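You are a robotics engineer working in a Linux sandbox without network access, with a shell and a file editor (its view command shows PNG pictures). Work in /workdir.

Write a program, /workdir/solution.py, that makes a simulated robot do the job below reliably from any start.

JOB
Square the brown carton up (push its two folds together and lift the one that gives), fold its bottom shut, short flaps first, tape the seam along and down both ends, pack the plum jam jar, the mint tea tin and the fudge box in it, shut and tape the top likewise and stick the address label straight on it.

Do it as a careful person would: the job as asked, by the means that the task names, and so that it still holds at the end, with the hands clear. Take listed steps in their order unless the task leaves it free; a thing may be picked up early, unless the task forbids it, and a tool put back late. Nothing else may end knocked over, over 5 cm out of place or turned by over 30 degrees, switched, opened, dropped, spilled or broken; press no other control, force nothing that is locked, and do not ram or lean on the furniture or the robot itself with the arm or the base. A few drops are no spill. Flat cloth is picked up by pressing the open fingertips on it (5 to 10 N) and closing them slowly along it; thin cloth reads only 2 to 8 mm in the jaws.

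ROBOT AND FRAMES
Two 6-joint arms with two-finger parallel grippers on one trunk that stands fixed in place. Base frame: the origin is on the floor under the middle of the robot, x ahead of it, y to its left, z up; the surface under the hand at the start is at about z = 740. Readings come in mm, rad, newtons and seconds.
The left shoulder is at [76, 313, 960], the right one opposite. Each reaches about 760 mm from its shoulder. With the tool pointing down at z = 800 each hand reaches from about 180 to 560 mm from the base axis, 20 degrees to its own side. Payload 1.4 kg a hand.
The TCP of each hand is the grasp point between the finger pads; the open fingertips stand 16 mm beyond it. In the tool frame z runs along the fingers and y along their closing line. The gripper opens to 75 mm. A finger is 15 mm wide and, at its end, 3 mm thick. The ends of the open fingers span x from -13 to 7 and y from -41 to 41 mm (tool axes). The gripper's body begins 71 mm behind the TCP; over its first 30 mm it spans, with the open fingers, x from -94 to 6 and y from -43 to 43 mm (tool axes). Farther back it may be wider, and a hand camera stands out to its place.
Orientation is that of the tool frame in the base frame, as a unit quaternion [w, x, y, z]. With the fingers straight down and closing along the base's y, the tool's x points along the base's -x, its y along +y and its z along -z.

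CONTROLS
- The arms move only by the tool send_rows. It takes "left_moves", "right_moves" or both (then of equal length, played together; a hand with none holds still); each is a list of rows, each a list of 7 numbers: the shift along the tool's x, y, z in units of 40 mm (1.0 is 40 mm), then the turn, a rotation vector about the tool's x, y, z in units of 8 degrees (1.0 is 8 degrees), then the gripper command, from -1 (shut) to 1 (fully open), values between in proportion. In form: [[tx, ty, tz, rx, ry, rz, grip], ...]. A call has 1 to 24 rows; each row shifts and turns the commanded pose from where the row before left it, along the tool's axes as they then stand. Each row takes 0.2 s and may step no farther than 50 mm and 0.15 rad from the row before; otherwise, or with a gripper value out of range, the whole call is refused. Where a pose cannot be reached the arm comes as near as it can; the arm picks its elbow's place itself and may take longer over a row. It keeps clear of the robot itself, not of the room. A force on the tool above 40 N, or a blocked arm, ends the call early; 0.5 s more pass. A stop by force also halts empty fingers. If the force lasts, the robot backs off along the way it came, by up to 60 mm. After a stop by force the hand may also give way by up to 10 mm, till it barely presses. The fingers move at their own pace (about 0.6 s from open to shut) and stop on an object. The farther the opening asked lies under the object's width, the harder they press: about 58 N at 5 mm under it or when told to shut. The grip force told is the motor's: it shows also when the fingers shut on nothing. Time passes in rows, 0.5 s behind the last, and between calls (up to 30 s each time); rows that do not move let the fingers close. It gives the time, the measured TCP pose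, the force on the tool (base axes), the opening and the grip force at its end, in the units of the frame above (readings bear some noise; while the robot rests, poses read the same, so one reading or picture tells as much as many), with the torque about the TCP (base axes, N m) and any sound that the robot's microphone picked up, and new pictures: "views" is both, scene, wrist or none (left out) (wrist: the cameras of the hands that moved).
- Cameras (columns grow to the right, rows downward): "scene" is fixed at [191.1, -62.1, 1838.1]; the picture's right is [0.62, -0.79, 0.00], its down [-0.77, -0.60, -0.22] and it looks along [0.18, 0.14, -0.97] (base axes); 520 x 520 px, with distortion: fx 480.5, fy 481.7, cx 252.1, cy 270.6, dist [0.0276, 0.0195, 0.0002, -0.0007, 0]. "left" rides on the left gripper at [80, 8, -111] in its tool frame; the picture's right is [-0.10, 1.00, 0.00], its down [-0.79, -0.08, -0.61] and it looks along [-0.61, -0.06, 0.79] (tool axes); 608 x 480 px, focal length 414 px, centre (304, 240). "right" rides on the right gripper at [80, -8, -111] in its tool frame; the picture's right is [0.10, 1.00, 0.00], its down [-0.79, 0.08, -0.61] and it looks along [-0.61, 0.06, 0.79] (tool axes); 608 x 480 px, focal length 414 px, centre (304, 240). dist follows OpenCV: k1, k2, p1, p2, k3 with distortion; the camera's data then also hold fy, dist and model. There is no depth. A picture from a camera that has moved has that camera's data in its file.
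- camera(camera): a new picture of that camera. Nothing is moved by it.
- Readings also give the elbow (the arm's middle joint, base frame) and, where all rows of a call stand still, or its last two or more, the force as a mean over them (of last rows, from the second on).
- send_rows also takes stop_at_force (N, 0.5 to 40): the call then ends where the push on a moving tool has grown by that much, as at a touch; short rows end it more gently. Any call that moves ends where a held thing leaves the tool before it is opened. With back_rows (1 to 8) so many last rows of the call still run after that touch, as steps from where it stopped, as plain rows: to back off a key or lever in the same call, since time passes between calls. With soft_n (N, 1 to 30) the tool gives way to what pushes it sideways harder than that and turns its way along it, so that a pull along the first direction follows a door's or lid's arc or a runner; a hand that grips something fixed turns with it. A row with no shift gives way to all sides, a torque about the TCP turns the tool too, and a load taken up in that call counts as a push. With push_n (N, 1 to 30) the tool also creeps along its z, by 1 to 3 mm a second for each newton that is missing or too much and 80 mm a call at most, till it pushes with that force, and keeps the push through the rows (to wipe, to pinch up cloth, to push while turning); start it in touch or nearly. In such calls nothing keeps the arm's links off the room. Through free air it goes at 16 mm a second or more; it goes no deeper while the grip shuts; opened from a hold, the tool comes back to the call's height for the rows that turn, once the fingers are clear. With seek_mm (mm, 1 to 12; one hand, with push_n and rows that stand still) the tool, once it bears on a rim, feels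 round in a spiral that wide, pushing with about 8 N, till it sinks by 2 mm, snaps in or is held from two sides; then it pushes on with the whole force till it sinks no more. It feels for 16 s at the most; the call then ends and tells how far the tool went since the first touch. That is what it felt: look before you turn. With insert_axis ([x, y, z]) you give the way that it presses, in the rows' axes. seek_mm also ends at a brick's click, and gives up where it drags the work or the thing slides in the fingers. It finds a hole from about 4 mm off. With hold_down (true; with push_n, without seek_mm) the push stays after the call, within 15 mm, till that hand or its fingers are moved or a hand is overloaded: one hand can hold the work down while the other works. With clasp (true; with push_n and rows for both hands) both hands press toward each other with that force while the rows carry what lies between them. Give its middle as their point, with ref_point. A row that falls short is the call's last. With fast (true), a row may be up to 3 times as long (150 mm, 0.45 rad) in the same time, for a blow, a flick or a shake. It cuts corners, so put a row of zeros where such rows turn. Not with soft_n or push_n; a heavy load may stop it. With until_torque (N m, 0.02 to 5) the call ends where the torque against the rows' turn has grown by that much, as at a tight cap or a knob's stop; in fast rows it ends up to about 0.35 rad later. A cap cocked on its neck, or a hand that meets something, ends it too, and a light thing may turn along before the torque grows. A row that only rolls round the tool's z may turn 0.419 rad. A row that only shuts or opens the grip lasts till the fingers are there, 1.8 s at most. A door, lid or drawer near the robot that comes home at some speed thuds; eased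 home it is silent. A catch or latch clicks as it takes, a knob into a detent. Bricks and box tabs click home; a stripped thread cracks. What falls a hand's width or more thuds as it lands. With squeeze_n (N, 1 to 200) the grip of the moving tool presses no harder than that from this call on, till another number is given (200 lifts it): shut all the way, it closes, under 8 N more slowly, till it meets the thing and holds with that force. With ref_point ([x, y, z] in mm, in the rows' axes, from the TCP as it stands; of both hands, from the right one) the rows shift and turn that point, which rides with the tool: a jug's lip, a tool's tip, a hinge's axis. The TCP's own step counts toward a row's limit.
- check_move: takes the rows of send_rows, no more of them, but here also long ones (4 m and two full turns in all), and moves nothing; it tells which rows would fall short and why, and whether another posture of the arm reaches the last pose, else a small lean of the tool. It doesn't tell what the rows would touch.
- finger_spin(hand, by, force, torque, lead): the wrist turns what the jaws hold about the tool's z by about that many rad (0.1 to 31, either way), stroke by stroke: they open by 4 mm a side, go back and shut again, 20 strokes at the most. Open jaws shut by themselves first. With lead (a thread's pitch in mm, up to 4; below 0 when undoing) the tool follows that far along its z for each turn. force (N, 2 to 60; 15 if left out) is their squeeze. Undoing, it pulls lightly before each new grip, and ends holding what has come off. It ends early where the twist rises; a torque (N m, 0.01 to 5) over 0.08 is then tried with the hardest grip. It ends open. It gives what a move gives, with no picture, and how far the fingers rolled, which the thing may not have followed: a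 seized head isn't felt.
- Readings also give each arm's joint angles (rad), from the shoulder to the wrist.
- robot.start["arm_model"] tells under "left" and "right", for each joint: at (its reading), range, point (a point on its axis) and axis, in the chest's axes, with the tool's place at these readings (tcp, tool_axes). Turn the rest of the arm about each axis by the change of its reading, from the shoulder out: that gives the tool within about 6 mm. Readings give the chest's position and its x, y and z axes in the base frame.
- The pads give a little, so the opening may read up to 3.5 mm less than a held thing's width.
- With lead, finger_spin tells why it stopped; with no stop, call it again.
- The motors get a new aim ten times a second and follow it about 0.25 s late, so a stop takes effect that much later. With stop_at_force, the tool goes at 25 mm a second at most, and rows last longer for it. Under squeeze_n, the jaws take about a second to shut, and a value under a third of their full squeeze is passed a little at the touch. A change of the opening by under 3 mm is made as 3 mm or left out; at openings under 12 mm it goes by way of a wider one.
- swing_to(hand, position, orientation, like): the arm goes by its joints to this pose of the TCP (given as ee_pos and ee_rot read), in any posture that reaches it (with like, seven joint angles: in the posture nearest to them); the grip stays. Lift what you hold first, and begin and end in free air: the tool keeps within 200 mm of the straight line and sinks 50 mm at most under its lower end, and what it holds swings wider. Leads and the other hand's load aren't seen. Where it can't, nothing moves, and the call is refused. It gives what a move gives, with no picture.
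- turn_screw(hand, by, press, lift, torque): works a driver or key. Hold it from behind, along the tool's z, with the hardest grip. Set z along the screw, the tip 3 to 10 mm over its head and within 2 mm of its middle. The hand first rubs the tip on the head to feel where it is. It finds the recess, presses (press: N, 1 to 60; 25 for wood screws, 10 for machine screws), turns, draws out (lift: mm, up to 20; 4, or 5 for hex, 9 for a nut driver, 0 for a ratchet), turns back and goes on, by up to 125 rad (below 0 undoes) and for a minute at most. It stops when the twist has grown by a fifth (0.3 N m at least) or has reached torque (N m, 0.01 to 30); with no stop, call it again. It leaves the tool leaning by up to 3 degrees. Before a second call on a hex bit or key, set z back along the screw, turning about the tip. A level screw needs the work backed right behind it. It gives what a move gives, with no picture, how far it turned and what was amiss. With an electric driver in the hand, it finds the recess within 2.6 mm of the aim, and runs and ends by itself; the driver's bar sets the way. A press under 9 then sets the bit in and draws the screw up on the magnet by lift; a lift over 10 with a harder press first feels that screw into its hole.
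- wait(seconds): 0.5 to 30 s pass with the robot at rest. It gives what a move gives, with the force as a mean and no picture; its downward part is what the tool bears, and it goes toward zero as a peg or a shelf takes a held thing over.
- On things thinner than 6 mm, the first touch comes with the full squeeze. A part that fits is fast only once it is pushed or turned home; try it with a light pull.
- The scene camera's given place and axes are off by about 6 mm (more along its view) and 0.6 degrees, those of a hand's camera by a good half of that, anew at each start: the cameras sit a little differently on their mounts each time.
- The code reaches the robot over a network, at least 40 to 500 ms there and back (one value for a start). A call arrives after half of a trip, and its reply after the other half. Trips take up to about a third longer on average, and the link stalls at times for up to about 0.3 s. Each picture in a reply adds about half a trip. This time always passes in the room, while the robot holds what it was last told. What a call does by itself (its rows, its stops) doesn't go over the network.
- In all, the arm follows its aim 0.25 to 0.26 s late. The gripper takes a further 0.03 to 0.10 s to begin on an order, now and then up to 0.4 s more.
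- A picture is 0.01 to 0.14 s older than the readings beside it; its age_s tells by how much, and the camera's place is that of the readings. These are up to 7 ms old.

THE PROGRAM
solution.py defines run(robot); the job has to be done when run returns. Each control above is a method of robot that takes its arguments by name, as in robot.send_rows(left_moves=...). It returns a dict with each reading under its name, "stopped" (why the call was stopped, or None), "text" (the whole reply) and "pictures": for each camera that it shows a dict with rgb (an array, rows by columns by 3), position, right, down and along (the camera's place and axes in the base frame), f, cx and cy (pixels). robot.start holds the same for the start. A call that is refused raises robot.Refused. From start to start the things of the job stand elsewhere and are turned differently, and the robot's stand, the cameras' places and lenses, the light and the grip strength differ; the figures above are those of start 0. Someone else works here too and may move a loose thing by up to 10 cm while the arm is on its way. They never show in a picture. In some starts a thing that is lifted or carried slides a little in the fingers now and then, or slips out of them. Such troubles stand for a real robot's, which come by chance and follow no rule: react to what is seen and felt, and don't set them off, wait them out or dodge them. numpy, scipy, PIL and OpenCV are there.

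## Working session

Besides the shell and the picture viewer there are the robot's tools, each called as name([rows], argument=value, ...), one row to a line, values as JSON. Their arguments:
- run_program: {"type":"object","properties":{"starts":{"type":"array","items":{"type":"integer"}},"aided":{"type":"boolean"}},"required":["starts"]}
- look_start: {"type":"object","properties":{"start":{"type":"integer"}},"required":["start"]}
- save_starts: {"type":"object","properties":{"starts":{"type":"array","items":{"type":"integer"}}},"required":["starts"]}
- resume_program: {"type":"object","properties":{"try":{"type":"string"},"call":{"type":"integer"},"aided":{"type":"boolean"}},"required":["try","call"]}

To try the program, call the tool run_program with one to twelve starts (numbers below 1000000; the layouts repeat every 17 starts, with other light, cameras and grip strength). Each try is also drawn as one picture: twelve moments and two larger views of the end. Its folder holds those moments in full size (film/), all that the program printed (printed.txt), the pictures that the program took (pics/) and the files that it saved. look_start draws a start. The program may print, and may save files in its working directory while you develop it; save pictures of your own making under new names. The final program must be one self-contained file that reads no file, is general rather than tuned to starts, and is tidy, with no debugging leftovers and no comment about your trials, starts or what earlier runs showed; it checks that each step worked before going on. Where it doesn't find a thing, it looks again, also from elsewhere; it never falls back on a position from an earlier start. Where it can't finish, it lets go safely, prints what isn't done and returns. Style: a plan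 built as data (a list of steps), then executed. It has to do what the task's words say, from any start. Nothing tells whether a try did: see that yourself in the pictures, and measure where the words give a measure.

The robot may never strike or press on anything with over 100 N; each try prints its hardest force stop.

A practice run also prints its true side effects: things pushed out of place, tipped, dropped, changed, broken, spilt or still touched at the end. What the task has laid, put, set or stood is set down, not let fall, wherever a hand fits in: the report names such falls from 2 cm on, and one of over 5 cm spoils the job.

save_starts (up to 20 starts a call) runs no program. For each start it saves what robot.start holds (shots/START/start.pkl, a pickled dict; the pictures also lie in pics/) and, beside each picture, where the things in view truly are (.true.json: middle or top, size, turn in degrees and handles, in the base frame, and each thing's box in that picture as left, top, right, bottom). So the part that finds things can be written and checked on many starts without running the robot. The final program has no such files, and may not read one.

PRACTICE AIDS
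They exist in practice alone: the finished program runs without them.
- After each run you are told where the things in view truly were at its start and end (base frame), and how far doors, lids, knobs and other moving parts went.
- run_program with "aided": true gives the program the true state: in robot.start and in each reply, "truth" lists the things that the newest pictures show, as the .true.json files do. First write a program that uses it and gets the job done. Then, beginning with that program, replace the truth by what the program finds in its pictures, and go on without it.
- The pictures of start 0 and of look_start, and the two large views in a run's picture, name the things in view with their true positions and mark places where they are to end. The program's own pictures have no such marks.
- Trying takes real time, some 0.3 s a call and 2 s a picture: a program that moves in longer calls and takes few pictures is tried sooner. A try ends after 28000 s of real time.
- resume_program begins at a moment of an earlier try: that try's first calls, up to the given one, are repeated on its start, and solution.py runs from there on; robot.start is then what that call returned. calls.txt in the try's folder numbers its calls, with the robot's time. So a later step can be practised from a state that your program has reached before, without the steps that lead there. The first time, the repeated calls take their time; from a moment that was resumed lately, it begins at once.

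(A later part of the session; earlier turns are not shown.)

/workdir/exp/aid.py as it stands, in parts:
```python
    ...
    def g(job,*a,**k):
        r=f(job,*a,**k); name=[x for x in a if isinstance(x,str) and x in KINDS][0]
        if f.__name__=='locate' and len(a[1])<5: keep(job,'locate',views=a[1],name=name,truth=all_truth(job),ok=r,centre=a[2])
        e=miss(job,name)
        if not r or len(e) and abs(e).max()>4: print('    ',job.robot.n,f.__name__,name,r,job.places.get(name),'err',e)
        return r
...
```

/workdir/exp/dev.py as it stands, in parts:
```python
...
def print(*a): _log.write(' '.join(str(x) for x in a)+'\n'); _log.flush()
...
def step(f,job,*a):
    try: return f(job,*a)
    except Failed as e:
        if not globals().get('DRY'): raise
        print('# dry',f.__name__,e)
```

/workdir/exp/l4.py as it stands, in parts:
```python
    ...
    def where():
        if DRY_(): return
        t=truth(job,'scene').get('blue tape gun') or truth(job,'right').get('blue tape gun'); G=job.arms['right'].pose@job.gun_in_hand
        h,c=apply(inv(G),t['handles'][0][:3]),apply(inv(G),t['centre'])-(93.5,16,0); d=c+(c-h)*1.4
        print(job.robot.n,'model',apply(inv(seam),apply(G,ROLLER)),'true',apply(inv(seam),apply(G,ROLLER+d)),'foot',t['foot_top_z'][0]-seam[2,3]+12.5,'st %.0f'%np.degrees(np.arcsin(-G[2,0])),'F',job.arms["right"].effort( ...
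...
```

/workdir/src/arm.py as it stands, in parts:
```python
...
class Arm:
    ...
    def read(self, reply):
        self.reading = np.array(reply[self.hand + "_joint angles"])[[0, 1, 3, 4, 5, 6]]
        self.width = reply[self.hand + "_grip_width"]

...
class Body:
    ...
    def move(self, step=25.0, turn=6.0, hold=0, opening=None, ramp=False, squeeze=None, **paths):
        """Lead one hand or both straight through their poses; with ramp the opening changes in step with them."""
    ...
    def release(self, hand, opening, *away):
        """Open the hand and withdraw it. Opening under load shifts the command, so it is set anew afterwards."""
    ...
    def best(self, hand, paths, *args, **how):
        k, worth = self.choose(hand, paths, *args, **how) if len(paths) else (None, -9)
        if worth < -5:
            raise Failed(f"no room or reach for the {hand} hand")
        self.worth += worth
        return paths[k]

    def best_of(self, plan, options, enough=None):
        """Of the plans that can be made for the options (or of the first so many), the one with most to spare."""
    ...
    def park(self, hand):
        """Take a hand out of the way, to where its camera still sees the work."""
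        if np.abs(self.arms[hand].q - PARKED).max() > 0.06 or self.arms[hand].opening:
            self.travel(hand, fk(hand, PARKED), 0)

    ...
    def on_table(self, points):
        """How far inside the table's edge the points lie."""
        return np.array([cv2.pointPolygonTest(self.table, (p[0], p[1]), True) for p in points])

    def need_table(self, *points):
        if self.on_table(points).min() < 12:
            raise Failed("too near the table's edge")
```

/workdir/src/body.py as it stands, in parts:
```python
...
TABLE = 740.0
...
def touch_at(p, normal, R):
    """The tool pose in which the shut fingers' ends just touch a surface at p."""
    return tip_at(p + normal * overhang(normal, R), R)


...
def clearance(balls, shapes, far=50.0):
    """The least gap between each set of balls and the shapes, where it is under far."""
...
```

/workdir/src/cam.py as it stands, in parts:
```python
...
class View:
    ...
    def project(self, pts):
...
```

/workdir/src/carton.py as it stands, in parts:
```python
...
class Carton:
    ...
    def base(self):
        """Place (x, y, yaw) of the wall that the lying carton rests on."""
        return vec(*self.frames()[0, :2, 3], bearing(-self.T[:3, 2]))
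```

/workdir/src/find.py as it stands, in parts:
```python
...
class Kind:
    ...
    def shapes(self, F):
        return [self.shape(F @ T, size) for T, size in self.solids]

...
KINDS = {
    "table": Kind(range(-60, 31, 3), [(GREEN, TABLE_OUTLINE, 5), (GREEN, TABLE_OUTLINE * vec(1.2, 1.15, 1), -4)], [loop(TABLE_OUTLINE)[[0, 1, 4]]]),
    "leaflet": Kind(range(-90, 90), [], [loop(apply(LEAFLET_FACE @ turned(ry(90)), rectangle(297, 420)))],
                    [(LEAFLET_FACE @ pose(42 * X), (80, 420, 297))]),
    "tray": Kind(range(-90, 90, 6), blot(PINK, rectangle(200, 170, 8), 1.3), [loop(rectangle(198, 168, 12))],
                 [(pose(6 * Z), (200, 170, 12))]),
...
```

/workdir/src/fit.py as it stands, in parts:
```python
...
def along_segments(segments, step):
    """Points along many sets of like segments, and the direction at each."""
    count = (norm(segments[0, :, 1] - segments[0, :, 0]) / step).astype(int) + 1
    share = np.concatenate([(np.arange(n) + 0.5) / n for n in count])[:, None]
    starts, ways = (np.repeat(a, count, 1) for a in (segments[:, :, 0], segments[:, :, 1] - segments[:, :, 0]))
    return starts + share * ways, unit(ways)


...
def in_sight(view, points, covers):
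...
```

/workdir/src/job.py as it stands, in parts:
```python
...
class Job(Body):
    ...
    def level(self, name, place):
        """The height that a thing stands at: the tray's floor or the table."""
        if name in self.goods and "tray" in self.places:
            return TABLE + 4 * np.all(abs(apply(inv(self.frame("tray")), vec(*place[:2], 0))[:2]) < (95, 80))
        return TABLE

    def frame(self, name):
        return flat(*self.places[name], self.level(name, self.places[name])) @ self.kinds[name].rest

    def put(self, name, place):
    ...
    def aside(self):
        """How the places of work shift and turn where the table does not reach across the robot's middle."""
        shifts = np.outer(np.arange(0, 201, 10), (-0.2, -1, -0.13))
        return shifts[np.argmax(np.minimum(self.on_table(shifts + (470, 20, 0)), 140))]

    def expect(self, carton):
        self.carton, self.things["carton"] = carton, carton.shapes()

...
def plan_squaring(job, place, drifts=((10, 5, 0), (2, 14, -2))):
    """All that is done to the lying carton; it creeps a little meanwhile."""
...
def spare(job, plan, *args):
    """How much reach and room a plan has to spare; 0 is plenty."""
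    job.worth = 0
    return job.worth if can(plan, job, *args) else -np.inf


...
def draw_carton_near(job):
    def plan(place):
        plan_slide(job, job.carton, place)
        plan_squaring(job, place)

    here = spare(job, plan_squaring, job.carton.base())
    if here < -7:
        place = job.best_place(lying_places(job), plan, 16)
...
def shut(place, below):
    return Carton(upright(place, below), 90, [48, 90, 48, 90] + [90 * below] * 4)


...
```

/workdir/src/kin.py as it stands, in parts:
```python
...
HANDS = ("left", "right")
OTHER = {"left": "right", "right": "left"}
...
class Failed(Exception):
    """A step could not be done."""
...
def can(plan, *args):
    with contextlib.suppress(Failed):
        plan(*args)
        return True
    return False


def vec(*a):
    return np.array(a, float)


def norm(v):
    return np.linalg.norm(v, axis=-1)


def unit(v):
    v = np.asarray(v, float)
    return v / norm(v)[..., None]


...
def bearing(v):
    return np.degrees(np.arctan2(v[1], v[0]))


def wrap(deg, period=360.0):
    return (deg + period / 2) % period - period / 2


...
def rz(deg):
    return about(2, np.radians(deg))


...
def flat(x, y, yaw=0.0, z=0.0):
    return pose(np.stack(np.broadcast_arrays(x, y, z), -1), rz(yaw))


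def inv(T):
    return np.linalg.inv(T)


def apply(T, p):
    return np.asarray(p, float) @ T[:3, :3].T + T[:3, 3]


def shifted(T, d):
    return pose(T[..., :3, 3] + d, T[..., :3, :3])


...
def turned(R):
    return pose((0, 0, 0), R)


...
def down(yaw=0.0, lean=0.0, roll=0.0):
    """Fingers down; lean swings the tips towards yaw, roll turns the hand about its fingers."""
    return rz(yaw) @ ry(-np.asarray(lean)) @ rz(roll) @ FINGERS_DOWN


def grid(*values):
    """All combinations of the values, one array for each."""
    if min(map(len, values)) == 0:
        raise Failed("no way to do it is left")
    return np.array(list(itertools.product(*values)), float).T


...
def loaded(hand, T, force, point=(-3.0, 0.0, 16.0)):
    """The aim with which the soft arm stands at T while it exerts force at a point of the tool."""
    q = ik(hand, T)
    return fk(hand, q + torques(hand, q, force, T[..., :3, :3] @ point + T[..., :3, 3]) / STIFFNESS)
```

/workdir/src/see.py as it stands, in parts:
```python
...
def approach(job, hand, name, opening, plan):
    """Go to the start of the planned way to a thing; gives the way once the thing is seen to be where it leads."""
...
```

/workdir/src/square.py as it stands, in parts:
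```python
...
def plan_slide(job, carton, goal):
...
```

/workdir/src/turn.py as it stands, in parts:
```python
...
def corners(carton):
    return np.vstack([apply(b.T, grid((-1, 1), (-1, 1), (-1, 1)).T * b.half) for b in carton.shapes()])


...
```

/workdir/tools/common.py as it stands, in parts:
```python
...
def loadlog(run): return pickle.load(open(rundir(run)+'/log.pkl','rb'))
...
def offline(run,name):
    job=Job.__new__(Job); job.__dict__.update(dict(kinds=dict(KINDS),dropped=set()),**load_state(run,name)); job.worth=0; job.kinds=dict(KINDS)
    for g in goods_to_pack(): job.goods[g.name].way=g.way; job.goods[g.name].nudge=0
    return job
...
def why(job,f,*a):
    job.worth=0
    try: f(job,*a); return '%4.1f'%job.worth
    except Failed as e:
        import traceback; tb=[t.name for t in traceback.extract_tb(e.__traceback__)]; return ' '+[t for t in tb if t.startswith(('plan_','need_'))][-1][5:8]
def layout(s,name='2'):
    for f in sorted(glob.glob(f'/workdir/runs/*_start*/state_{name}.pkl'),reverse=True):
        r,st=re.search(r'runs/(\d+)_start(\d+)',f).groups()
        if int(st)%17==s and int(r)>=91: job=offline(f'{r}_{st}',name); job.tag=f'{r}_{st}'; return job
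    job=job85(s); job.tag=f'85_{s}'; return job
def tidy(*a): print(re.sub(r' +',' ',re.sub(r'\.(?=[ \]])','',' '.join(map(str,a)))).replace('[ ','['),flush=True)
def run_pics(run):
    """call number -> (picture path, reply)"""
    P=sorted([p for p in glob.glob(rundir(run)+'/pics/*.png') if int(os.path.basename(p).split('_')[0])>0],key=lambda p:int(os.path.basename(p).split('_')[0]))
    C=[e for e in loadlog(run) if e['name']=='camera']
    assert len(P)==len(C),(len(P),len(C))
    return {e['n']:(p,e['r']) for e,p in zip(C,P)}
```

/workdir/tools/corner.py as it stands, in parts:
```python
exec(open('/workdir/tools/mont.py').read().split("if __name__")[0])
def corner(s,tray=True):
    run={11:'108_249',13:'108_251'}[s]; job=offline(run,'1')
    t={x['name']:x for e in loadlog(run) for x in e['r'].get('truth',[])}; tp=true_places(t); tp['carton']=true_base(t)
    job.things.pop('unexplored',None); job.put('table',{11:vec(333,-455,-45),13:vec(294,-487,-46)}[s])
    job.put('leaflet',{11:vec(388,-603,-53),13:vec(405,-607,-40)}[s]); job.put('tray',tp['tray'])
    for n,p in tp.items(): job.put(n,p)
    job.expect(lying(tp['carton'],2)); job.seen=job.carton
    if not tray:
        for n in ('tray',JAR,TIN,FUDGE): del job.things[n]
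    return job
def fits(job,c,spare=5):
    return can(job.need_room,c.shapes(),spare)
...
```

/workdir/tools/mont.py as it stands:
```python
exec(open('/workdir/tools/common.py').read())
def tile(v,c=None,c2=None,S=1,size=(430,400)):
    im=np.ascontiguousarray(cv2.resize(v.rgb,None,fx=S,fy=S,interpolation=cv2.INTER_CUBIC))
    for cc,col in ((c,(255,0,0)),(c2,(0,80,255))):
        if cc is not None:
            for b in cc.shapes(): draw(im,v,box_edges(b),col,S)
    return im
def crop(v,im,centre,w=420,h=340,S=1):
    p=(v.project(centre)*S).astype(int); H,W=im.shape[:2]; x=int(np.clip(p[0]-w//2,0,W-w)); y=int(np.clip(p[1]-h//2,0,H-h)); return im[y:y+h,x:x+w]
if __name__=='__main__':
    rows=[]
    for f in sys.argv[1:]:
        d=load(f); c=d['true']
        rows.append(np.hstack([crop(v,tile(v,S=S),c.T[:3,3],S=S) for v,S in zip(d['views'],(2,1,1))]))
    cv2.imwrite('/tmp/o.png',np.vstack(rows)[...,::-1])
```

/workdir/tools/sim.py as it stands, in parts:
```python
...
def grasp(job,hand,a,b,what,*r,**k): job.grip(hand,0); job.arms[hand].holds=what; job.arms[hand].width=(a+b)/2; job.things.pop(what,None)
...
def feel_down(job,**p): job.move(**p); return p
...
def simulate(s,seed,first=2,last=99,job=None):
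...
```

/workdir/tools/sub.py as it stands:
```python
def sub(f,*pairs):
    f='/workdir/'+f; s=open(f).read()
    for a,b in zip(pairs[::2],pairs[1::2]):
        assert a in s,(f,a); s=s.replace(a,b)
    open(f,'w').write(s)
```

View /tmp/v.png

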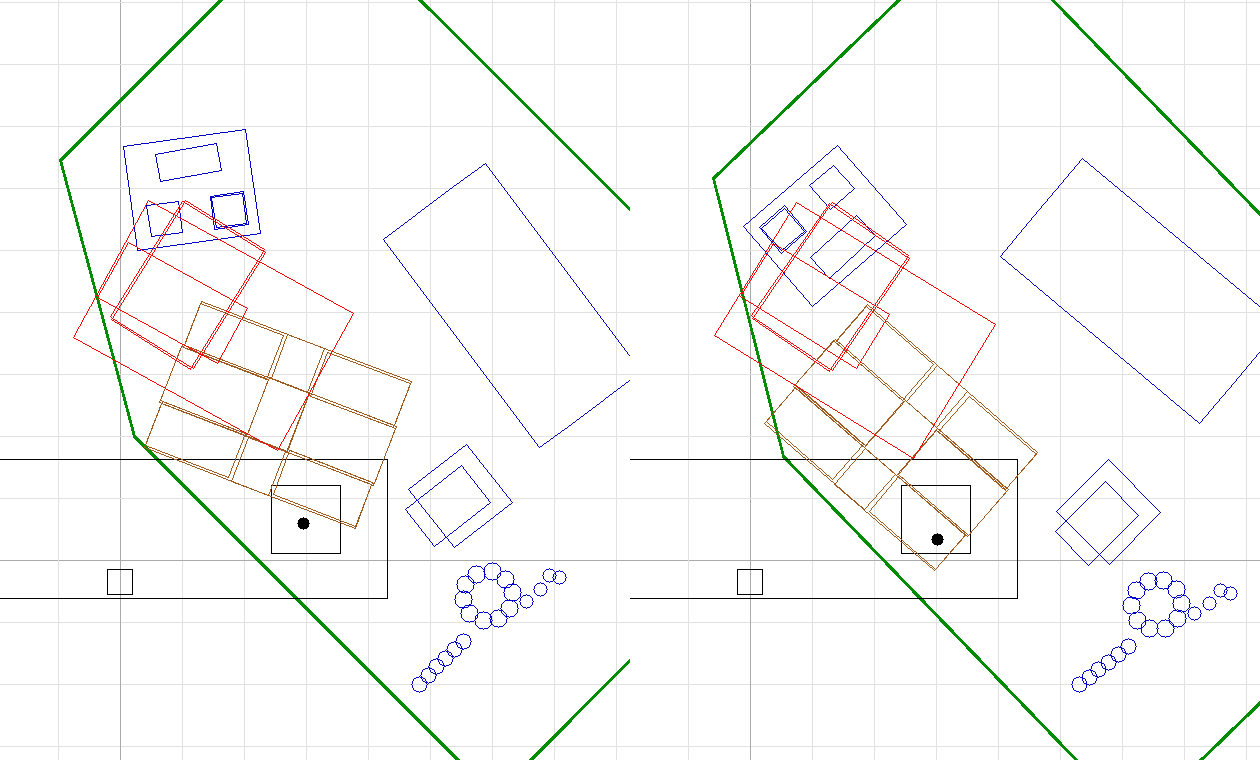

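```bash
cd /workdir && cat > /tmp/a.py <<'E'
exec(open('/workdir/tools/corner.py').read())
job=offline('108_251','1'); P=vec(539,-121,746); I=[]
V=sorted([v for v in job.views if v.hand and in_sight(v,P[None],[])[0]],key=lambda v:norm(v.T[:3,3]-P))
for v in V[:3]:
    c=v.project(P).astype(int); x,y=np.clip(c-(140,120),0,(608-280,480-240)); I.append(cv2.resize(v.rgb[y:y+240,x:x+280],None,fx=1.7,fy=1.7,interpolation=cv2.INTER_CUBIC))
cv2.imwrite('/tmp/v.png',np.hstack(I)[...,::-1])
print([x for e in loadlog('108_251') for x in e['r'].get('truth',[]) if x['name']=='gift tray'][0])
E
python3 /tmp/a.py; sed -n 125,203p src/body.py; grep -n "^def " src/kin.py | tr '\n' ' '; grep -n "def pinches" -A8 src/flaps.py; grep -n "def down" -A6 src/kin.py
```

```text
{'name': 'gift tray', 'centre': [539.0, -121.0, 746.0], 'size': [200.0, 170.0, 12.0], 'yaw': -49.0, 'tilt': 0, 'foot_top_z': [740.0, 752.0]}
        d, centres = unit(points - eye), self.balls[:, :3] - eye
        depth = np.clip(d @ centres.T, 0, norm(points - eye)[:, None] - 3)
        return (norm(centres - depth[..., None] * d[:, None]) < self.balls[:, 3]).any(-1)


class Mount(Box):
    """A part that carries the arms; their thick roots do not count against it."""

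    def distances(self, balls):
        return super().distances(balls) + 500 * (balls[3] >= 40)


def standing(T, size, foot=TABLE):
    """A box that stands where T does."""
    return Box(pose((T[0, 3], T[1, 3], foot + size[2] / 2), T[:3, :3]), size)


def clearance(balls, shapes, far=50.0):
    """The least gap between each set of balls and the shapes, where it is under far."""
    columns = np.ascontiguousarray(balls.reshape(-1, 4).T)
    lows, highs = columns[:3] - columns[3] - far, columns[:3] + columns[3] + far
    lowest, highest, gaps = lows.min(1), highs.max(1), np.full(columns.shape[1], far)
    for shape in shapes:
        low, high = shape.bounds()
        if np.all(lowest < high) and np.all(highest > low):
            near = np.flatnonzero(np.all((lows < high[:, None]) & (highs > low[:, None]), 0))
            gaps[near] = np.minimum(gaps[near], shape.distances(columns[:, near]))
    return gaps.reshape(balls.shape[:-1]).min(-1)


LATTICE = grid(np.linspace(-1, 1, 7), (-1, 1), np.linspace(-1, 1, 4)).T
CHEST = Mount(pose((50, 0, 834)), (224, 864, 66))
TRUNK = [CHEST, Box(pose((-35, 0, 1200)), (40, 40, 800)), *(Mount(pose((65, y, 935)), (110, 110, 150)) for y in (-300, 300))]
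TABLETOP = Box(pose((500, 0, TABLE - 100)), (3000, 3000, 200))


# ---------------------------------------------------------------- paths

def between(a, b, step=0.04):
    return np.linspace(a, b, int(np.abs(b - a).max() / step) + 2)


def find_path(start, goal, room, rng):
    """Joint waypoints from start to goal; room tells for postures how much clearance they have to spare."""
    ends = np.minimum(room(np.array([start, goal])), 0) - 1.5

    def free(a, b):
        q = between(a, b)
        allowed = [slack * np.clip(1.5 - np.abs(q - end).max(1) / 0.25, 0, 1) for end, slack in zip((start, goal), ends)]
        return np.all(room(q) >= np.minimum(*allowed))

    trees = [[(start, None)], [(goal, None)]]
    path = [start, goal] if free(start, goal) else None
    for n in range(2500):
        if path:
            break
        grown, far = trees[n % 2], trees[1 - n % 2]
        aim = start + (goal - start) * rng.random() + rng.normal(0, 0.25 + n / 1500, 6) - vec(0, 0.2, 0.1, 0, 0, 0)
        near = min(grown, key=lambda node: norm(node[0] - aim))
        aim = near[0] + (aim - near[0]) * min(1, rng.uniform(0.15, 0.9) / norm(aim - near[0]))
        aim = np.clip(aim, np.maximum(LOW, vec(-9, -9, 0.5, -9, -9, -9)) + 0.12, HIGH - 0.12)
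        if not free(near[0], aim):
            continue
        grown.append((aim, near))
        meet = min(far, key=lambda node: norm(node[0] - aim))
        if free(aim, meet[0]):
            halves = [[], []]
            for half, node in zip(halves, (grown[-1], meet)[::-1 if n % 2 else 1]):
                while node:
                    half.append(node[0])
                    node = node[1]
            path = halves[0][::-1] + halves[1]
    if not path:
        raise Blocked("no free way for the arm")
    short = [path[0]]
    while len(path) > 1:
        path = path[next((k for k in range(len(path) - 1, 1, -1) if free(path[0], path[k])), 1):]
        short.append(path[0])
    return short
32:def can(plan, *args): 39:def vec(*a): 43:def norm(v): 47:def unit(v): 52:def sin(deg): 56:def cos(deg): 60:def bearing(v): 64:def wrap(deg, period=360.0): 68:def about(k, rad): 79:def rx(deg): 83:def ry(deg): 87:def rz(deg): 91:def rotvec(R): 95:def from_rotvec(deg): 99:def pose(p=(0, 0, 0), R=np.eye(3)): 106:def flat(x, y, yaw=0.0, z=0.0): 110:def inv(T): 114:def apply(T, p): 118:def shifted(T, d): 122:def blend(A, B, s): 127:def gap(A, B): 132:def turned(R): 136:def axes_zx(z, x): 142:def down(yaw=0.0, lean=0.0, roll=0.0): 147:def grid(*values): 154:def nearest(options, wish, scale=1.0): 169:def arm_base(hand): 173:def chain(hand, q): 190:def fk(hand, q): 194:def ik(hand, T): 212:def margin(q): 217:def torques(hand, q, force, point): 223:def give(hand, T, direction): 228:def loaded(hand, T, force, point=(-3.0, 0.0, 16.0)): 21:def pinches(along, slant, side, depth=22):
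22-    """Grasps of a flap, in its frame."""
23-    return pose(np.c_[along, 0 * along - BOARD / 2, 0 * along + FLAP - depth], ry(slant) @ rz(side) @ FINGERS_DOWN)
24-
25-
26-def finger_edges(opening):
27-    """Both ends of each edge of the fingers' front parts, one finger after the other."""
28-    end = np.array([(6.5, 0, 15.5), (6.5, 3, 15.5), (-5.5, 3, 15.5), (-5.5, 0, 15.5)]) + opening / 2 * Y
29-    root = np.array([(6.5, 0, -40), (6.5, 20, -40), (-57, 20, -40), (-57, 0, -40)]) + opening / 2 * Y
142:def down(yaw=0.0, lean=0.0, roll=0.0):
143-    """Fingers down; lean swings the tips towards yaw, roll turns the hand about its fingers."""
144-    return rz(yaw) @ ry(-np.asarray(lean)) @ rz(roll) @ FINGERS_DOWN
145-
146-
147-def grid(*values):
148-    """All combinations of the values, one array for each."""
```

View /tmp/v.png

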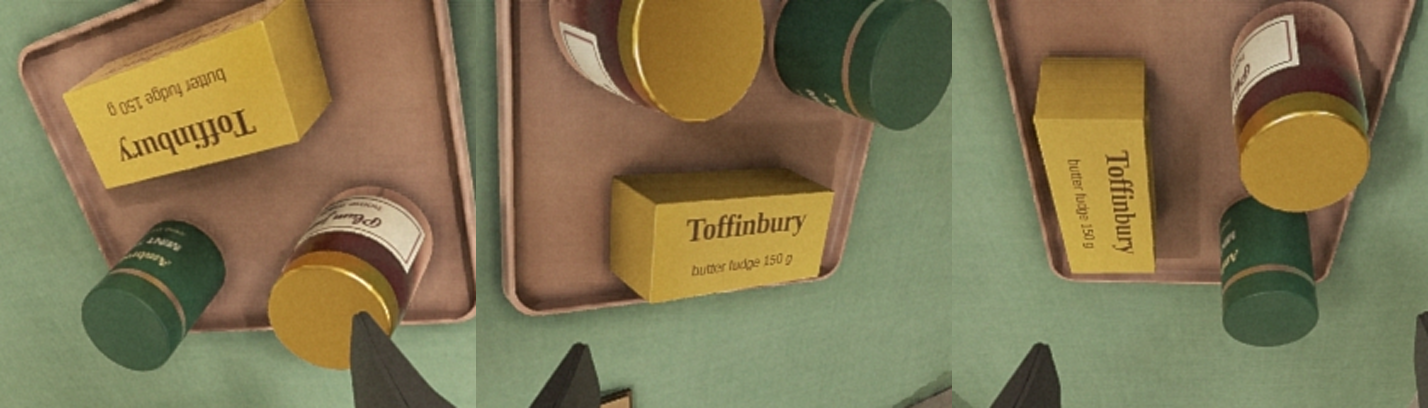

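```bash
cd /workdir && cat > src/tray.py <<'E'

# ---------------------------------------------------------------- the tray

RIM_OPENING, RIM_REACH = 22.0, (98, 83, 98, 83)


def tray_load(job, place):
    """The places that the tray and the goods in it would have with the tray at a place."""
    names = ["tray"] + [name for name, goods in job.goods.items() if not goods.packed and job.level(name, job.places[name]) > TABLE]
    frames = {name: flat(*place) @ inv(flat(*job.places["tray"])) @ flat(*job.places[name]) for name in names}
    return {name: vec(*F[:2, 3], bearing(F[:, 0])) for name, F in frames.items()}


@contextlib.contextmanager
def imagining(job, places, carton=None):
    """Plan for a while as though things stood at other places."""
    before = dict(job.places), dict(job.things), job.carton
    try:
        for name, place in places.items():
            job.put(name, place)
        job.expect(carton or job.carton)
        yield
    finally:
        job.places, job.things, job.carton = before


def tray_room(job, place, shapes):
    rim = apply(flat(*place, TABLE + 8), along_segments(KINDS["tray"].edges[None] * (1, 1, 0), 25)[0][0])
    return clearance(np.c_[rim, np.zeros(len(rim))], shapes, 200.0)


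def plan_dragging(job, goal):
    """A hand and its way as it pinches the tray's rim and draws the tray to the goal."""
    start, stages, loads = job.places["tray"], [], []
    job.need_table(*apply(flat(*goal), KINDS["tray"].edges[:, 0]))
    for share in (0, 0, 0.2, 0.4, 0.6, 0.8, 1, 1):
        places = tray_load(job, start + share * wrap(goal - start, vec(9e3, 9e3, 180)))
        if share and tray_room(job, places["tray"], job.shapes(("table", *places))) < 10:
            raise Failed("no room for the tray")
        stages.append(flat(*places.pop("tray"), TABLE + 4))
        loads.append([shape for name, place in places.items() for shape in KINDS[name].shapes(flat(*place, TABLE + 4))])
    side, along, lean, roll = grid(range(4), range(-60, 61, 20), range(-40, 41, 10), (0, 180))
    grasps = turned(rz(90 * side)) @ touch_at(np.c_[np.take(RIM_REACH, side), along, 0 * along], Z, down(90, lean, roll))
    paths = shifted(np.array(stages) @ grasps[:, None], np.outer((60, 0, 0, 0, 0, 0, 0, 60), Z))
    cost, but = abs(lean) / 30 + abs(along) / 100, ("arm", "table", "tray", *places)
    return job.best_of(lambda hand: (hand, job.best(hand, paths, RIM_OPENING, cost, avoid=loads, but=but)), zip(HANDS))


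def drag_tray(job, goal):
    hand, _ = plan_dragging(job, goal)
    job.park(OTHER[hand])
    path = approach(job, hand, "tray", RIM_OPENING, lambda: plan_dragging(job, goal)[1])
    landed = job.feel_down(**{hand: path[1]})[hand]
    rise = (landed - path[1])[2, 3]
    if rise > 5:
        job.move(step=10, **{hand: path[0]})
        raise Failed("the fingers came down on the tray's rim")
    path, places = shifted(path, (rise + 1) * Z), tray_load(job, goal)
    job.move(step=4, hold=1, **{hand: path[1]})
    job.grasp(hand, 0.7, 9, "rim", path[0], 30)
    job.move(step=8, turn=2, hold=1, **{hand: [*loaded(hand, path[2:-1], len(places) / 2 * unit((path[-1] - path[0])[:3, 3])), path[-2]]})
    for name, place in places.items():
        job.put(name, place)
    job.release(hand, RIM_OPENING, path[-1])
E
sed -i 's#src/find.py#src/find.py\nsrc/tray.py#' src/ORDER
cat > /tmp/c.py <<'E'
exec(open('/workdir/tools/sim.py').read().split("if __name__")[0])
exec('def corner'+open('/workdir/tools/corner.py').read().split('def corner')[1])
TRIES=2
_w=works
def works(job,step):
    t=time.time(); job.worth=0; ok=_w(job,step); c=job.carton
    tidy(job.n,step.what[:22],ok,f'{time.time()-t:.0f}s w{job.worth:.1f}',c.base().round() if abs(c.T[2,1])>.5 else np.r_[c.T[:2,3],wrap(bearing(c.T[:,1])-90,180)].round(),*job.notes); job.notes.clear()
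    return ok
s=int(sys.argv[1]); job=corner(s); goal=job.places['tray']*(0,0,1)+eval(sys.argv[2])
print(why(job,plan_dragging,goal),plan_dragging(job,goal)[0])
for n,p in tray_load(job,goal).items(): job.put(n,p)
simulate(s,0,job=job)
E
(timeout 500 python3 /tmp/c.py 11 '(700,-320,0)' > /tmp/o1 2>&1 & timeout 500 python3 /tmp/c.py 13 '(700,-320,0)' > /tmp/o2 2>&1; wait); cat /tmp/o1 /tmp/o2 | cut -c1-200
```

```text
Traceback (most recent call last):
  File "/tmp/c.py", line 10, in <module>
    print(why(job,plan_dragging,goal),plan_dragging(job,goal)[0])
          ~~~^^^^^^^^^^^^^^^^^^^^^^^^
  File "<string>", line 71, in why
  File "<string>", line 2443, in plan_dragging
TypeError: Cannot cast array data from dtype('float64') to dtype('int64') according to the rule 'same_kind'
Traceback (most recent call last):
  File "/tmp/c.py", line 10, in <module>
    print(why(job,plan_dragging,goal),plan_dragging(job,goal)[0])
          ~~~^^^^^^^^^^^^^^^^^^^^^^^^
  File "<string>", line 71, in why
  File "<string>", line 2443, in plan_dragging
TypeError: Cannot cast array data from dtype('float64') to dtype('int64') according to the rule 'same_kind'
```

```bash
cd /workdir && python3 - <<'E'
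exec(open('tools/sub.py').read().split("if __name__")[0])
sub('src/tray.py','RIM_OPENING, RIM_REACH = 22.0, (98, 83, 98, 83)','RIM_OPENING = 22.0','range(4), range(-60','range(0, 360, 90), range(-60','rz(90 * side)) @ touch_at(np.c_[np.take(RIM_REACH, side), along','rz(side)) @ touch_at(np.c_[np.where(side % 180, 83, 98), along')
E
(timeout 500 python3 /tmp/c.py 11 '(700,-320,0)' > /tmp/o1 2>&1 & timeout 500 python3 /tmp/c.py 13 '(700,-320,0)' > /tmp/o2 2>&1; wait); tail -n 40 /tmp/o1 /tmp/o2 | cut -c1-200
```

```text
==> /tmp/o1 <==
Traceback (most recent call last):
  File "/tmp/c.py", line 10, in <module>
    print(why(job,plan_dragging,goal),plan_dragging(job,goal)[0])
                                      ~~~~~~~~~~~~~^^^^^^^^^^
  File "<string>", line 2446, in plan_dragging
  File "<string>", line 812, in best_of
Failed: no room or reach for the hands

==> /tmp/o2 <==
-1.4 right
2 draw the flat carton w False 308s w-3.4 [247 -191 -39] 2:!do>draw_carton_near no room or reach for the hands
```

```bash
cd /workdir && cat > /tmp/d.py <<'E'
exec(open('/workdir/tools/corner.py').read())
s=int(sys.argv[1]); job=corner(s); t=time.time()
ys=range(-200,-381,-30); print('drag+picks',*ys)
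for x in range(640,761,30):
    row=[]
    for y in ys:
        o=[]
        for yaw in (-25,0,25):
            goal=job.places['tray']*(0,0,1)+(x,y,yaw); w=spare(job,plan_dragging,goal)
            if w>-99:
                with imagining(job,tray_load(job,goal)):
                    n=''.join(g.name[0] for g in job.goods.values() if any(can(plan_pick,job,h,g,job.frame(g.name),gr) for h in HANDS for gr in g.grasps))
                o.append((len(n),w,yaw,n))
        row.append('%.1f/%d/%s'%max(o)[1:] if o else 'x')
    tidy(x,*row)
print(time.time()-t); t=time.time()
job=corner(s,False)
ys=range(-70,-191,-20); print('squaring',*ys)
for x in range(380,471,30):
    row=[]
    for y in ys:
        o=[(why(job,plan_squaring,vec(x,y,yaw)),yaw) for yaw in (-30,-20,-10)]
        row.append(','.join(w.strip() for w,yaw in o))
    tidy(x,*row)
print(time.time()-t)
E
(timeout 560 python3 /tmp/d.py 11 > /tmp/o1 2>&1 & timeout 560 python3 /tmp/d.py 13 > /tmp/o2 2>&1; wait); tail -n 40 /tmp/o1 /tmp/o2 | cut -c1-200
```

```text
==> /tmp/o1 <==
drag+picks -200 -230 -260 -290 -320 -350 -380
640 -2.3/-25/pm -2.3/-25/pm -2.3/-25/pm -2.3/-25/pm -2.3/-25/pm -2.5/-25/pm -2.8/25/pm
670 -2.3/-25/pm -2.3/-25/pm -2.3/-25/pm -2.3/-25/pm -2.6/-25/pm -2.8/25/pm -2.8/25/pm
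700 x x x -3.0/25/pm -2.9/25/pm -2.8/25/pm -2.9/25/pm
730 x x x x x x x
760 x x x x x x x
1.9312388896942139
squaring -70 -90 -110 -130 -150 -170 -190
380 loo,loo,loo loo,loo,loo loo,loo,loo loo,loo,loo loo,loo,loo loo,loo,loo loo,loo,loo
410 loo,tab,tab loo,tab,tab loo,sta,sta loo,sta,sta loo,sta,sta loo,sta,sta loo,sta,sta
440 tab,tab,tab sta,tab,tab sta,sta,sta sta,sta,sta sta,sta,sta sta,sta,sta sta,sta,sta
470 tab,tab,tab sta,sta,tab sta,sta,sta sta,sta,sta sta,sta,sta sta,sta,sta sta,sta,sta
3.7676525115966797

==> /tmp/o2 <==
drag+picks -200 -230 -260 -290 -320 -350 -380
640 -1.1/25/pm -1.1/25/pm -1.1/25/pm -1.1/25/pm -1.1/25/pm -1.1/0/pm -1.1/0/pm
670 -1.2/25/pm -1.1/25/pm -1.1/0/pm -1.1/0/pm -1.1/0/pm -1.1/0/pm -1.1/0/pm
700 -1.4/0/p -1.5/-25/pm -1.5/-25/pm -1.5/-25/pm -1.5/-25/pm -1.4/-25/pm -1.4/-25/p
730 x -1.6/0/p -1.5/0/p -1.5/0/p -1.5/0/p -1.7/0/p -1.7/-25/p
760 x x -1.9/0/ -3.4/25/p -2.0/0/p -3.5/25/p -3.7/25/p
2.6431007385253906
squaring -70 -90 -110 -130 -150 -170 -190
380 loo,loo,loo loo,loo,loo loo,loo,loo loo,loo,loo loo,loo,loo loo,loo,loo loo,loo,loo
410 loo,tab,tab loo,tab,tab loo,tab,tab loo,sta,tab loo,sta,sta loo,sta,sta loo,sta,sta
440 tab,tab,tab tab,tab,tab sta,tab,tab sta,sta,sta sta,sta,sta sta,sta,sta sta,sta,sta
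470 tab,tab,tab tab,tab,tab sta,tab,tab sta,sta,sta sta,sta,sta sta,sta,sta sta,sta,sta
3.156968355178833
```

```bash
cd /workdir && python3 - <<'E'
exec(open('tools/sub.py').read().split("if __name__")[0])
sub('src/job.py','np.outer(np.arange(0, 201, 10), (-0.2, -1, -0.13))','np.outer(np.arange(0, 221, 10), (-0.1, -1, -0.08))','(470, 20, 0)), 140))','(470, 20, 0)), 175))',
'''        plan_slide(job, job.carton, place)
        plan_squaring(job, place)

    here''','''        plan_squaring(job, place)
        plan_slide(job, job.carton, place)

    here''')
E
cat > /tmp/d.py <<'E'
exec(open('/workdir/tools/corner.py').read())
s=int(sys.argv[1]); job=corner(s); t=time.time(); print(job.aside())
if s==11: print([layout(k).on_table([(470,20)])[0].round() for k in (0,1,2,3,4,5,6,7,8,9,10,12,14,15,16)]); job=corner(s)
goal=job.places['tray']*(0,0,1)+eval(sys.argv[2])
for n,p in tray_load(job,goal).items(): job.put(n,p)
def table(name,f,xs,ys,yaws):
    print(name,*ys,'| yaws',*yaws)
    for x in xs: tidy(x,*[','.join(f(vec(x,y,yaw)).strip() for yaw in yaws) for y in ys])
table('squaring',lambda p:why(job,plan_squaring,p),range(400,471,20),range(-110,-191,-20),(-30,-20,-10))
def tp(below):
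    def f(p):
        c=shut(p,below)
        if job.on_table(corners(c)).min()<12: return 'tab'
        if not fits(job,c): return 'roo'
        return why(job,plan_taping,c)
    return f
for b in (0,1): table('tape',tp(b),range(380,471,20),range(-110,-211,-20),(-45,-37,-29,-21))
print(time.time()-t)
E
(timeout 560 python3 /tmp/d.py 11 '(690,-320,25)' > /tmp/o1 2>&1 & timeout 560 python3 /tmp/d.py 13 '(690,-320,0)' > /tmp/o2 2>&1; wait); tail -n 40 /tmp/o1 /tmp/o2 | cut -c1-200; cat src/tape.py
```

```text
==> /tmp/o1 <==
[ -16.  -160.   -12.8]
[np.float64(248.0), np.float64(247.0), np.float64(205.0), np.float64(281.0), np.float64(324.0), np.float64(200.0), np.float64(252.0), np.float64(151.0), np.float64(289.0), np.float64(303.0), np.float6
squaring -110 -130 -150 -170 -190 | yaws -30 -20 -10
400 loo,sta,loo loo,sta,loo loo,sta,loo loo,sta,loo loo,sta,loo
420 loo,sta,sta loo,sta,sta loo,sta,sta loo,sta,sta loo,sta,sta
440 sta,sta,sta sta,sta,sta sta,sta,sta sta,sta,sta sta,sta,sta
460 -2.2,-2.0,-2.3 -2.4,-3.4,-3.9 -3.4,-4.1,-6.0 -4.2,-5.4,-7.0 -6.2,-5.8,-8.1
tape -110 -130 -150 -170 -190 -210 | yaws -45 -37 -29 -21
380 tab,tab,tab,tab -4.1,gun,-2.3,-3.7 -4.2,-4.0,-3.1,gun -4.5,-3.2,-3.6,gun -4.8,-3.8,-4.3,gun -4.5,-4.9,gun,gun
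400 tab,tab,tab,tab -3.5,-3.1,-2.7,-3.6 -3.4,-2.7,-3.4,gun -3.8,-3.5,-3.9,gun -4.6,-4.5,gun,gun -5.3,-5.4,gun,gun
420 tab,tab,tab,-3.2 -3.8,-2.9,-3.0,-3.8 -4.2,-3.3,-3.6,gun -5.6,-4.1,-4.5,gun -5.1,-5.0,gun,gun ste,-6.0,gun,gun
440 tab,tab,-2.6,-3.3 ste,-3.5,-3.5,-4.4 ste,-3.7,-4.1,gun -5.7,-4.5,-5.0,gun ste,-5.7,gun,gun ste,ste,gun,gun
460 ste,-3.7,-3.0,-3.8 ste,-3.9,-3.8,-4.5 ste,-4.4,-4.8,gun ste,-6.1,-5.5,gun ste,ste,gun,gun ste,ste,gun,gun
tape -110 -130 -150 -170 -190 -210 | yaws -45 -37 -29 -21
380 tab,tab,tab,tab -4.2,gun,gun,gun -4.6,-5.3,gun,gun -5.3,gun,gun,gun -5.9,gun,gun,gun -6.7,gun,gun,gun
400 tab,tab,tab,tab -4.9,-4.4,gun,gun -4.7,-5.3,gun,gun -5.3,gun,gun,gun -6.3,gun,gun,gun -7.4,gun,gun,gun
420 tab,tab,tab,gun -4.8,-4.6,gun,gun -4.9,-5.3,gun,gun -5.7,-6.1,gun,gun -6.5,gun,gun,gun -7.7,gun,gun,gun
440 tab,tab,-4.2,gun -4.1,-3.9,gun,gun -4.5,-4.8,gun,gun -5.5,-6.0,gun,gun -6.2,gun,gun,gun -7.2,gun,gun,gun
460 ste,-2.9,-3.4,gun ste,-3.5,gun,gun ste,-4.4,gun,gun ste,-6.0,gun,gun ste,gun,gun,gun ste,gun,gun,gun
49.32482886314392

==> /tmp/o2 <==
[ -19.  -190.   -15.2]
squaring -110 -130 -150 -170 -190 | yaws -30 -20 -10
400 loo,loo,loo loo,loo,loo loo,loo,loo loo,loo,loo loo,sta,loo
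420 loo,tab,tab loo,sta,tab loo,sta,sta loo,sta,sta loo,sta,sta
440 -2.6,tab,tab -2.6,-1.5,-2.1 -2.6,-2.1,-3.4 -2.8,-2.5,-5.4 -3.5,-4.0,-5.7
460 -1.9,tab,tab -2.0,-2.3,-3.1 -2.4,-3.9,-5.2 -4.0,-4.6,roo -4.6,-6.2,-7.6
tape -110 -130 -150 -170 -190 -210 | yaws -45 -37 -29 -21
380 tab,tab,tab,tab tab,tab,tab,tab tab,tab,-3.1,gun -4.3,-3.1,-3.7,gun -4.7,-3.8,gun,gun -4.4,-4.9,gun,gun
400 tab,tab,tab,tab tab,tab,tab,tab -3.4,-2.6,-3.3,gun -3.8,-3.4,-3.9,gun -4.6,-4.5,gun,gun -5.2,-5.4,gun,gun
420 tab,tab,tab,tab tab,tab,tab,tab -4.2,-3.3,-3.6,gun -5.7,-4.0,-4.4,gun -5.1,-4.9,gun,gun ste,-6.0,gun,gun
440 tab,tab,tab,tab tab,tab,tab,-4.3 ste,-3.8,-4.0,gun -5.7,-4.3,-4.8,gun ste,-5.5,-6.5,gun ste,ste,gun,gun
460 tab,tab,tab,tab tab,tab,-3.5,-4.3 ste,-4.4,-4.6,-5.3 ste,-6.0,-5.3,gun ste,ste,-6.7,gun ste,ste,gun,gun
tape -110 -130 -150 -170 -190 -210 | yaws -45 -37 -29 -21
380 tab,tab,tab,tab tab,tab,tab,tab tab,tab,gun,gun -4.6,-7.9,gun,gun -5.3,gun,gun,gun -6.1,gun,gun,gun
400 tab,tab,tab,tab tab,tab,tab,tab -3.5,-6.5,gun,gun -4.0,-7.2,gun,gun -5.0,gun,gun,gun -6.2,gun,gun,gun
420 tab,tab,tab,tab tab,tab,tab,tab -3.5,-4.2,gun,gun -4.0,-5.0,gun,gun -4.8,gun,gun,gun -6.1,gun,gun,gun
440 tab,tab,tab,tab tab,tab,tab,gun -4.1,-3.9,gun,gun -4.9,-5.1,gun,gun -5.4,gun,gun,gun -6.5,gun,gun,gun
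460 tab,tab,tab,tab tab,tab,-4.2,gun ste,-4.0,gun,gun ste,-4.8,gun,gun ste,-7.2,gun,gun ste,gun,gun,gun
35.308953285217285

# ---------------------------------------------------------------- taping

# The roller's way: along the seam, over it, the handle's slope, and the push along the seam and upward.
# It goes round the corners through the air, where under pressure the soft arm would throw it off;
# the strip breaks if more than 30 mm round a corner are left out.
LEAD_IN = np.array([(-181, -44, 78, 0, 0), (-163, -44, 78, 0, 0)])
UP_FIRST_END = np.array([(-151, -44, 78, 0, 0), (-136, -44, 78, 0, 0), (-128, -43, 78, 6.7, 0), (-128, -14, 78, 6.7, 0.7),
                         (-136, -10, 78, 0.3, 0.5)])
ONTO_TOP = np.array([(-138, 15, 78, 0, 0.5), (-108, 15, 78, 0.7, 0.3), (-106, 11, 78, 1, 0), (-104, 11, 78, 1.2, -6.2),
                     (-64, 11, 78, 1, -6.2)])
ALONG_TOP = np.array([(5, 11, 60, 0.8, -6), (70, 12, 42, 0.8, -6)])
OFF_TOP = np.array([(86, 12, 34, 0.8, -5), (107, 12, 34, 0.6, -3), (108, 14, 34, 0.5, 0), (135, 16, 34, 0.5, 0),
                    (135, -11, 34, 0, -0.7)])
ONTO_LAST_END = np.array([(135, -11, 34, 0, -0.7), (122, -11, 34, 0, -0.7), (122, -13, 34, -5.6, -1.2)])
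DOWN_LAST_END = np.array([(122, -46, 34, -5.6, -1.8)])
PRESSED_ROLLER, CORNER_LEVEL = 10.0, -14.0
CUT = np.array([(122, -49, 46, -5.6, -1.5), (122, -51, 60, -5.6, -1.5), (125, -51, 60, 0, -0.5), (145, -48, 60, 0, 0)])


def seam_of(carton):
    """The frame on the shut flaps whose x runs along the seam, the way the tape is drawn: towards the robot."""
    T = carton.T @ pose((HALF_DEPTH[0] + BOARD) * Z)
    return T if T[:2, 0] @ (T[:2, 3] - arm_base("right")[:2] * (1, 0.5)) < 0 else T @ turned(rz(180))


def gun_way(job, seam, keys):
    """The right hand's poses for a stretch of the roller's way, and the aims that give its push."""
    poses = gun_at(seam, *keys.T[:3]) @ inv(job.gun_in_hand)
    pushes = keys[:, 3:] @ seam[:3, (0, 2)].T
    return poses, loaded("right", poses, pushes, apply(job.gun_in_hand, ROLLER))


def gun_bulk(job, seam, *stretches):
    poses = np.vstack(gun_way(job, seam, np.vstack(stretches)))
    return body("right", ik("right", poses), 22, placed(job.gun_in_hand, GUN_BALLS)).reshape(-1, 4)


def plan_hold_shut(job, carton):
    """The left hand's way down onto both long flaps, a fingertip on each."""
    seam = seam_of(carton)
    along, lean, tilt, side = grid(range(30, 81, 10), range(-40, 61, 10), (-8, 0, 8), (0, 180))
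    R = seam[:3, :3] @ rx(tilt) @ ry(lean) @ rz(side) @ FINGERS_DOWN
    gap_middle = np.mean([apply(inv(seam) @ F, FLAP * Z)[1] for F in carton.frames()[[4, 6]]]) * seam[:3, 1]
    paths = shifted(touch_at(apply(seam, along[:, None] * X), Z, R)[:, None], np.outer((110, 62, 0), Z) + np.outer((1, 1, 0), gap_middle))
    cost = abs(tilt) / 16 + np.maximum(give("left", paths[:, 2], Z) - 4, 0) / 3 + along / 150
    return job.best("left", paths, 66, cost, want=25, other=gun_bulk(job, seam, UP_FIRST_END[:3:2], ONTO_TOP[::4]), but=("carton",),
                    push=np.outer((0, 0, 1), -3 * seam[:3, 0] - 13 * Z))


def plan_steadying(job, carton):
    """The left hand's way down onto the taped top, behind the gun."""
    seam = seam_of(carton)
    along, n = grid(range(-80, 21, 20), np.flatnonzero(LEAN <= 60))
    R = ATTITUDES[n.astype(int)]
    paths = shifted(touch_at(apply(seam, along[:, None] * X), Z, R)[:, None], np.outer((45, 0), Z))
    cost = np.maximum(give("left", paths[:, 1], Z) - 5, 0) / 2 + along / 300 + 0.3
    return job.best("left", paths, 0, cost, want=25, also=[folded(carton, {0: 90, 2: 90}).shapes()] * 2, but=("carton",),
                    other=gun_bulk(job, seam, ALONG_TOP[1:], OFF_TOP[3:4], DOWN_LAST_END, CUT[1:2]), push=np.outer((0, 1), 1.5 * seam[:3, 0] - 13 * Z))


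def plan_gun_run(job, carton):
    if margin(ik("right", gun_way(job, seam_of(carton), LEAD_IN)[0])).min() < 0:
        raise Failed("the far end is out of the gun's reach")
    poses, aims = gun_way(job, seam_of(carton), np.vstack([UP_FIRST_END, ONTO_TOP, ALONG_TOP, OFF_TOP, ONTO_LAST_END[1:], DOWN_LAST_END, CUT]))
    job.best("right", poses[None], 22, want=25, but=("arm", "carton", "gun"), load=placed(job.gun_in_hand, GUN_BALLS))
    job.best("right", aims[None], 22, but=("arm", *job.things), want=1e-3, load=NOTHING)


def plan_taping(job, carton):
    plan_gun_run(job, carton)
    return plan_hold_shut(job, carton), plan_steadying(job, carton)


def tape_seam(job):
    """Run the gun up one end, along the seam and down the other end, while the left hand holds the carton."""
    seam = seam_of(job.carton)
    far, near = gun_way(job, seam, LEAD_IN)[0]
    job.travel("right", far)
    job.ease(right=near)
    job.arms["right"].weigh()
    see_gun_in_hand(job)
    hold, steady = plan_taping(job, job.carton)

    def roll(keys, higher=0.0):
        job.sounds = []
        job.move(step=7, turn=4, hold=1, right=gun_way(job, shifted(seam, higher * Z), keys)[1])
        return job.sounds[:]

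    def roller():
        return apply(inv(seam) @ job.arms["right"].pose @ job.gun_in_hand, ROLLER)

    def brace(T, push):
        job.move(step=6, left=loaded("left", T, push * seam[:3, 0] - 13 * Z))

    job.travel("left", hold[0], 72)
    job.ease(left=hold[1])
    job.move(step=7, hold=1, opening=30, ramp=True, left=loaded("left", hold[2], -2 * seam[:3, 0] - 12 * Z))
    job.ease(right=gun_way(job, seam, UP_FIRST_END)[0][0])
    held = job.arms["left"].pose
    brace(held, -3)
    sounds = [roll(UP_FIRST_END[:-1])]
    if "rip" not in sounds[0]:
        roll(UP_FIRST_END[-3::-1])
        job.move(step=10, left=[held, hold[0]])
        raise Failed("the tape does not take")
    sounds[0] += roll(UP_FIRST_END[-2:], np.clip(CORNER_LEVEL - roller()[2], 0, 15))
    brace(held, 0)
    sounds.append(roll(ONTO_TOP))
    job.move(step=10, left=shifted(held, 50 * Z))
    job.expect(folded(job.carton, dict.fromkeys(range(4), 90)))
    job.park("left")
    sounds.append(roll(ALONG_TOP))
    higher = np.clip(roller()[2] - PRESSED_ROLLER, -8, 8)
    job.travel("left", steady[0], 0)
    job.move(step=8, left=steady[1])
    brace(steady[1], 1.5)
    sounds.append(roll(OFF_TOP, higher))
    lower = np.clip(roller()[2] - higher - CORNER_LEVEL, 0, 9)
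    sounds[3] += roll(ONTO_LAST_END, higher - lower)
    sounds.append(roll(DOWN_LAST_END, higher - lower / 2))
    if roller()[2] - higher > -30:  # it has caught on the wall's rim
        sounds[4] += roll(np.vstack([DOWN_LAST_END * (1, 0.8, 1, 0.3, 1), DOWN_LAST_END]), higher)
    roll(CUT, higher)
    job.move(step=10, left=[loaded("left", steady[1], -3 * Z), steady[0]])
    if any("snap" in heard for heard in sounds) or not all("rip" in sounds[k] for k in (0, 2, 4)):
        raise Failed("the strip did not run in one piece")
    job.strip_laid = True
```

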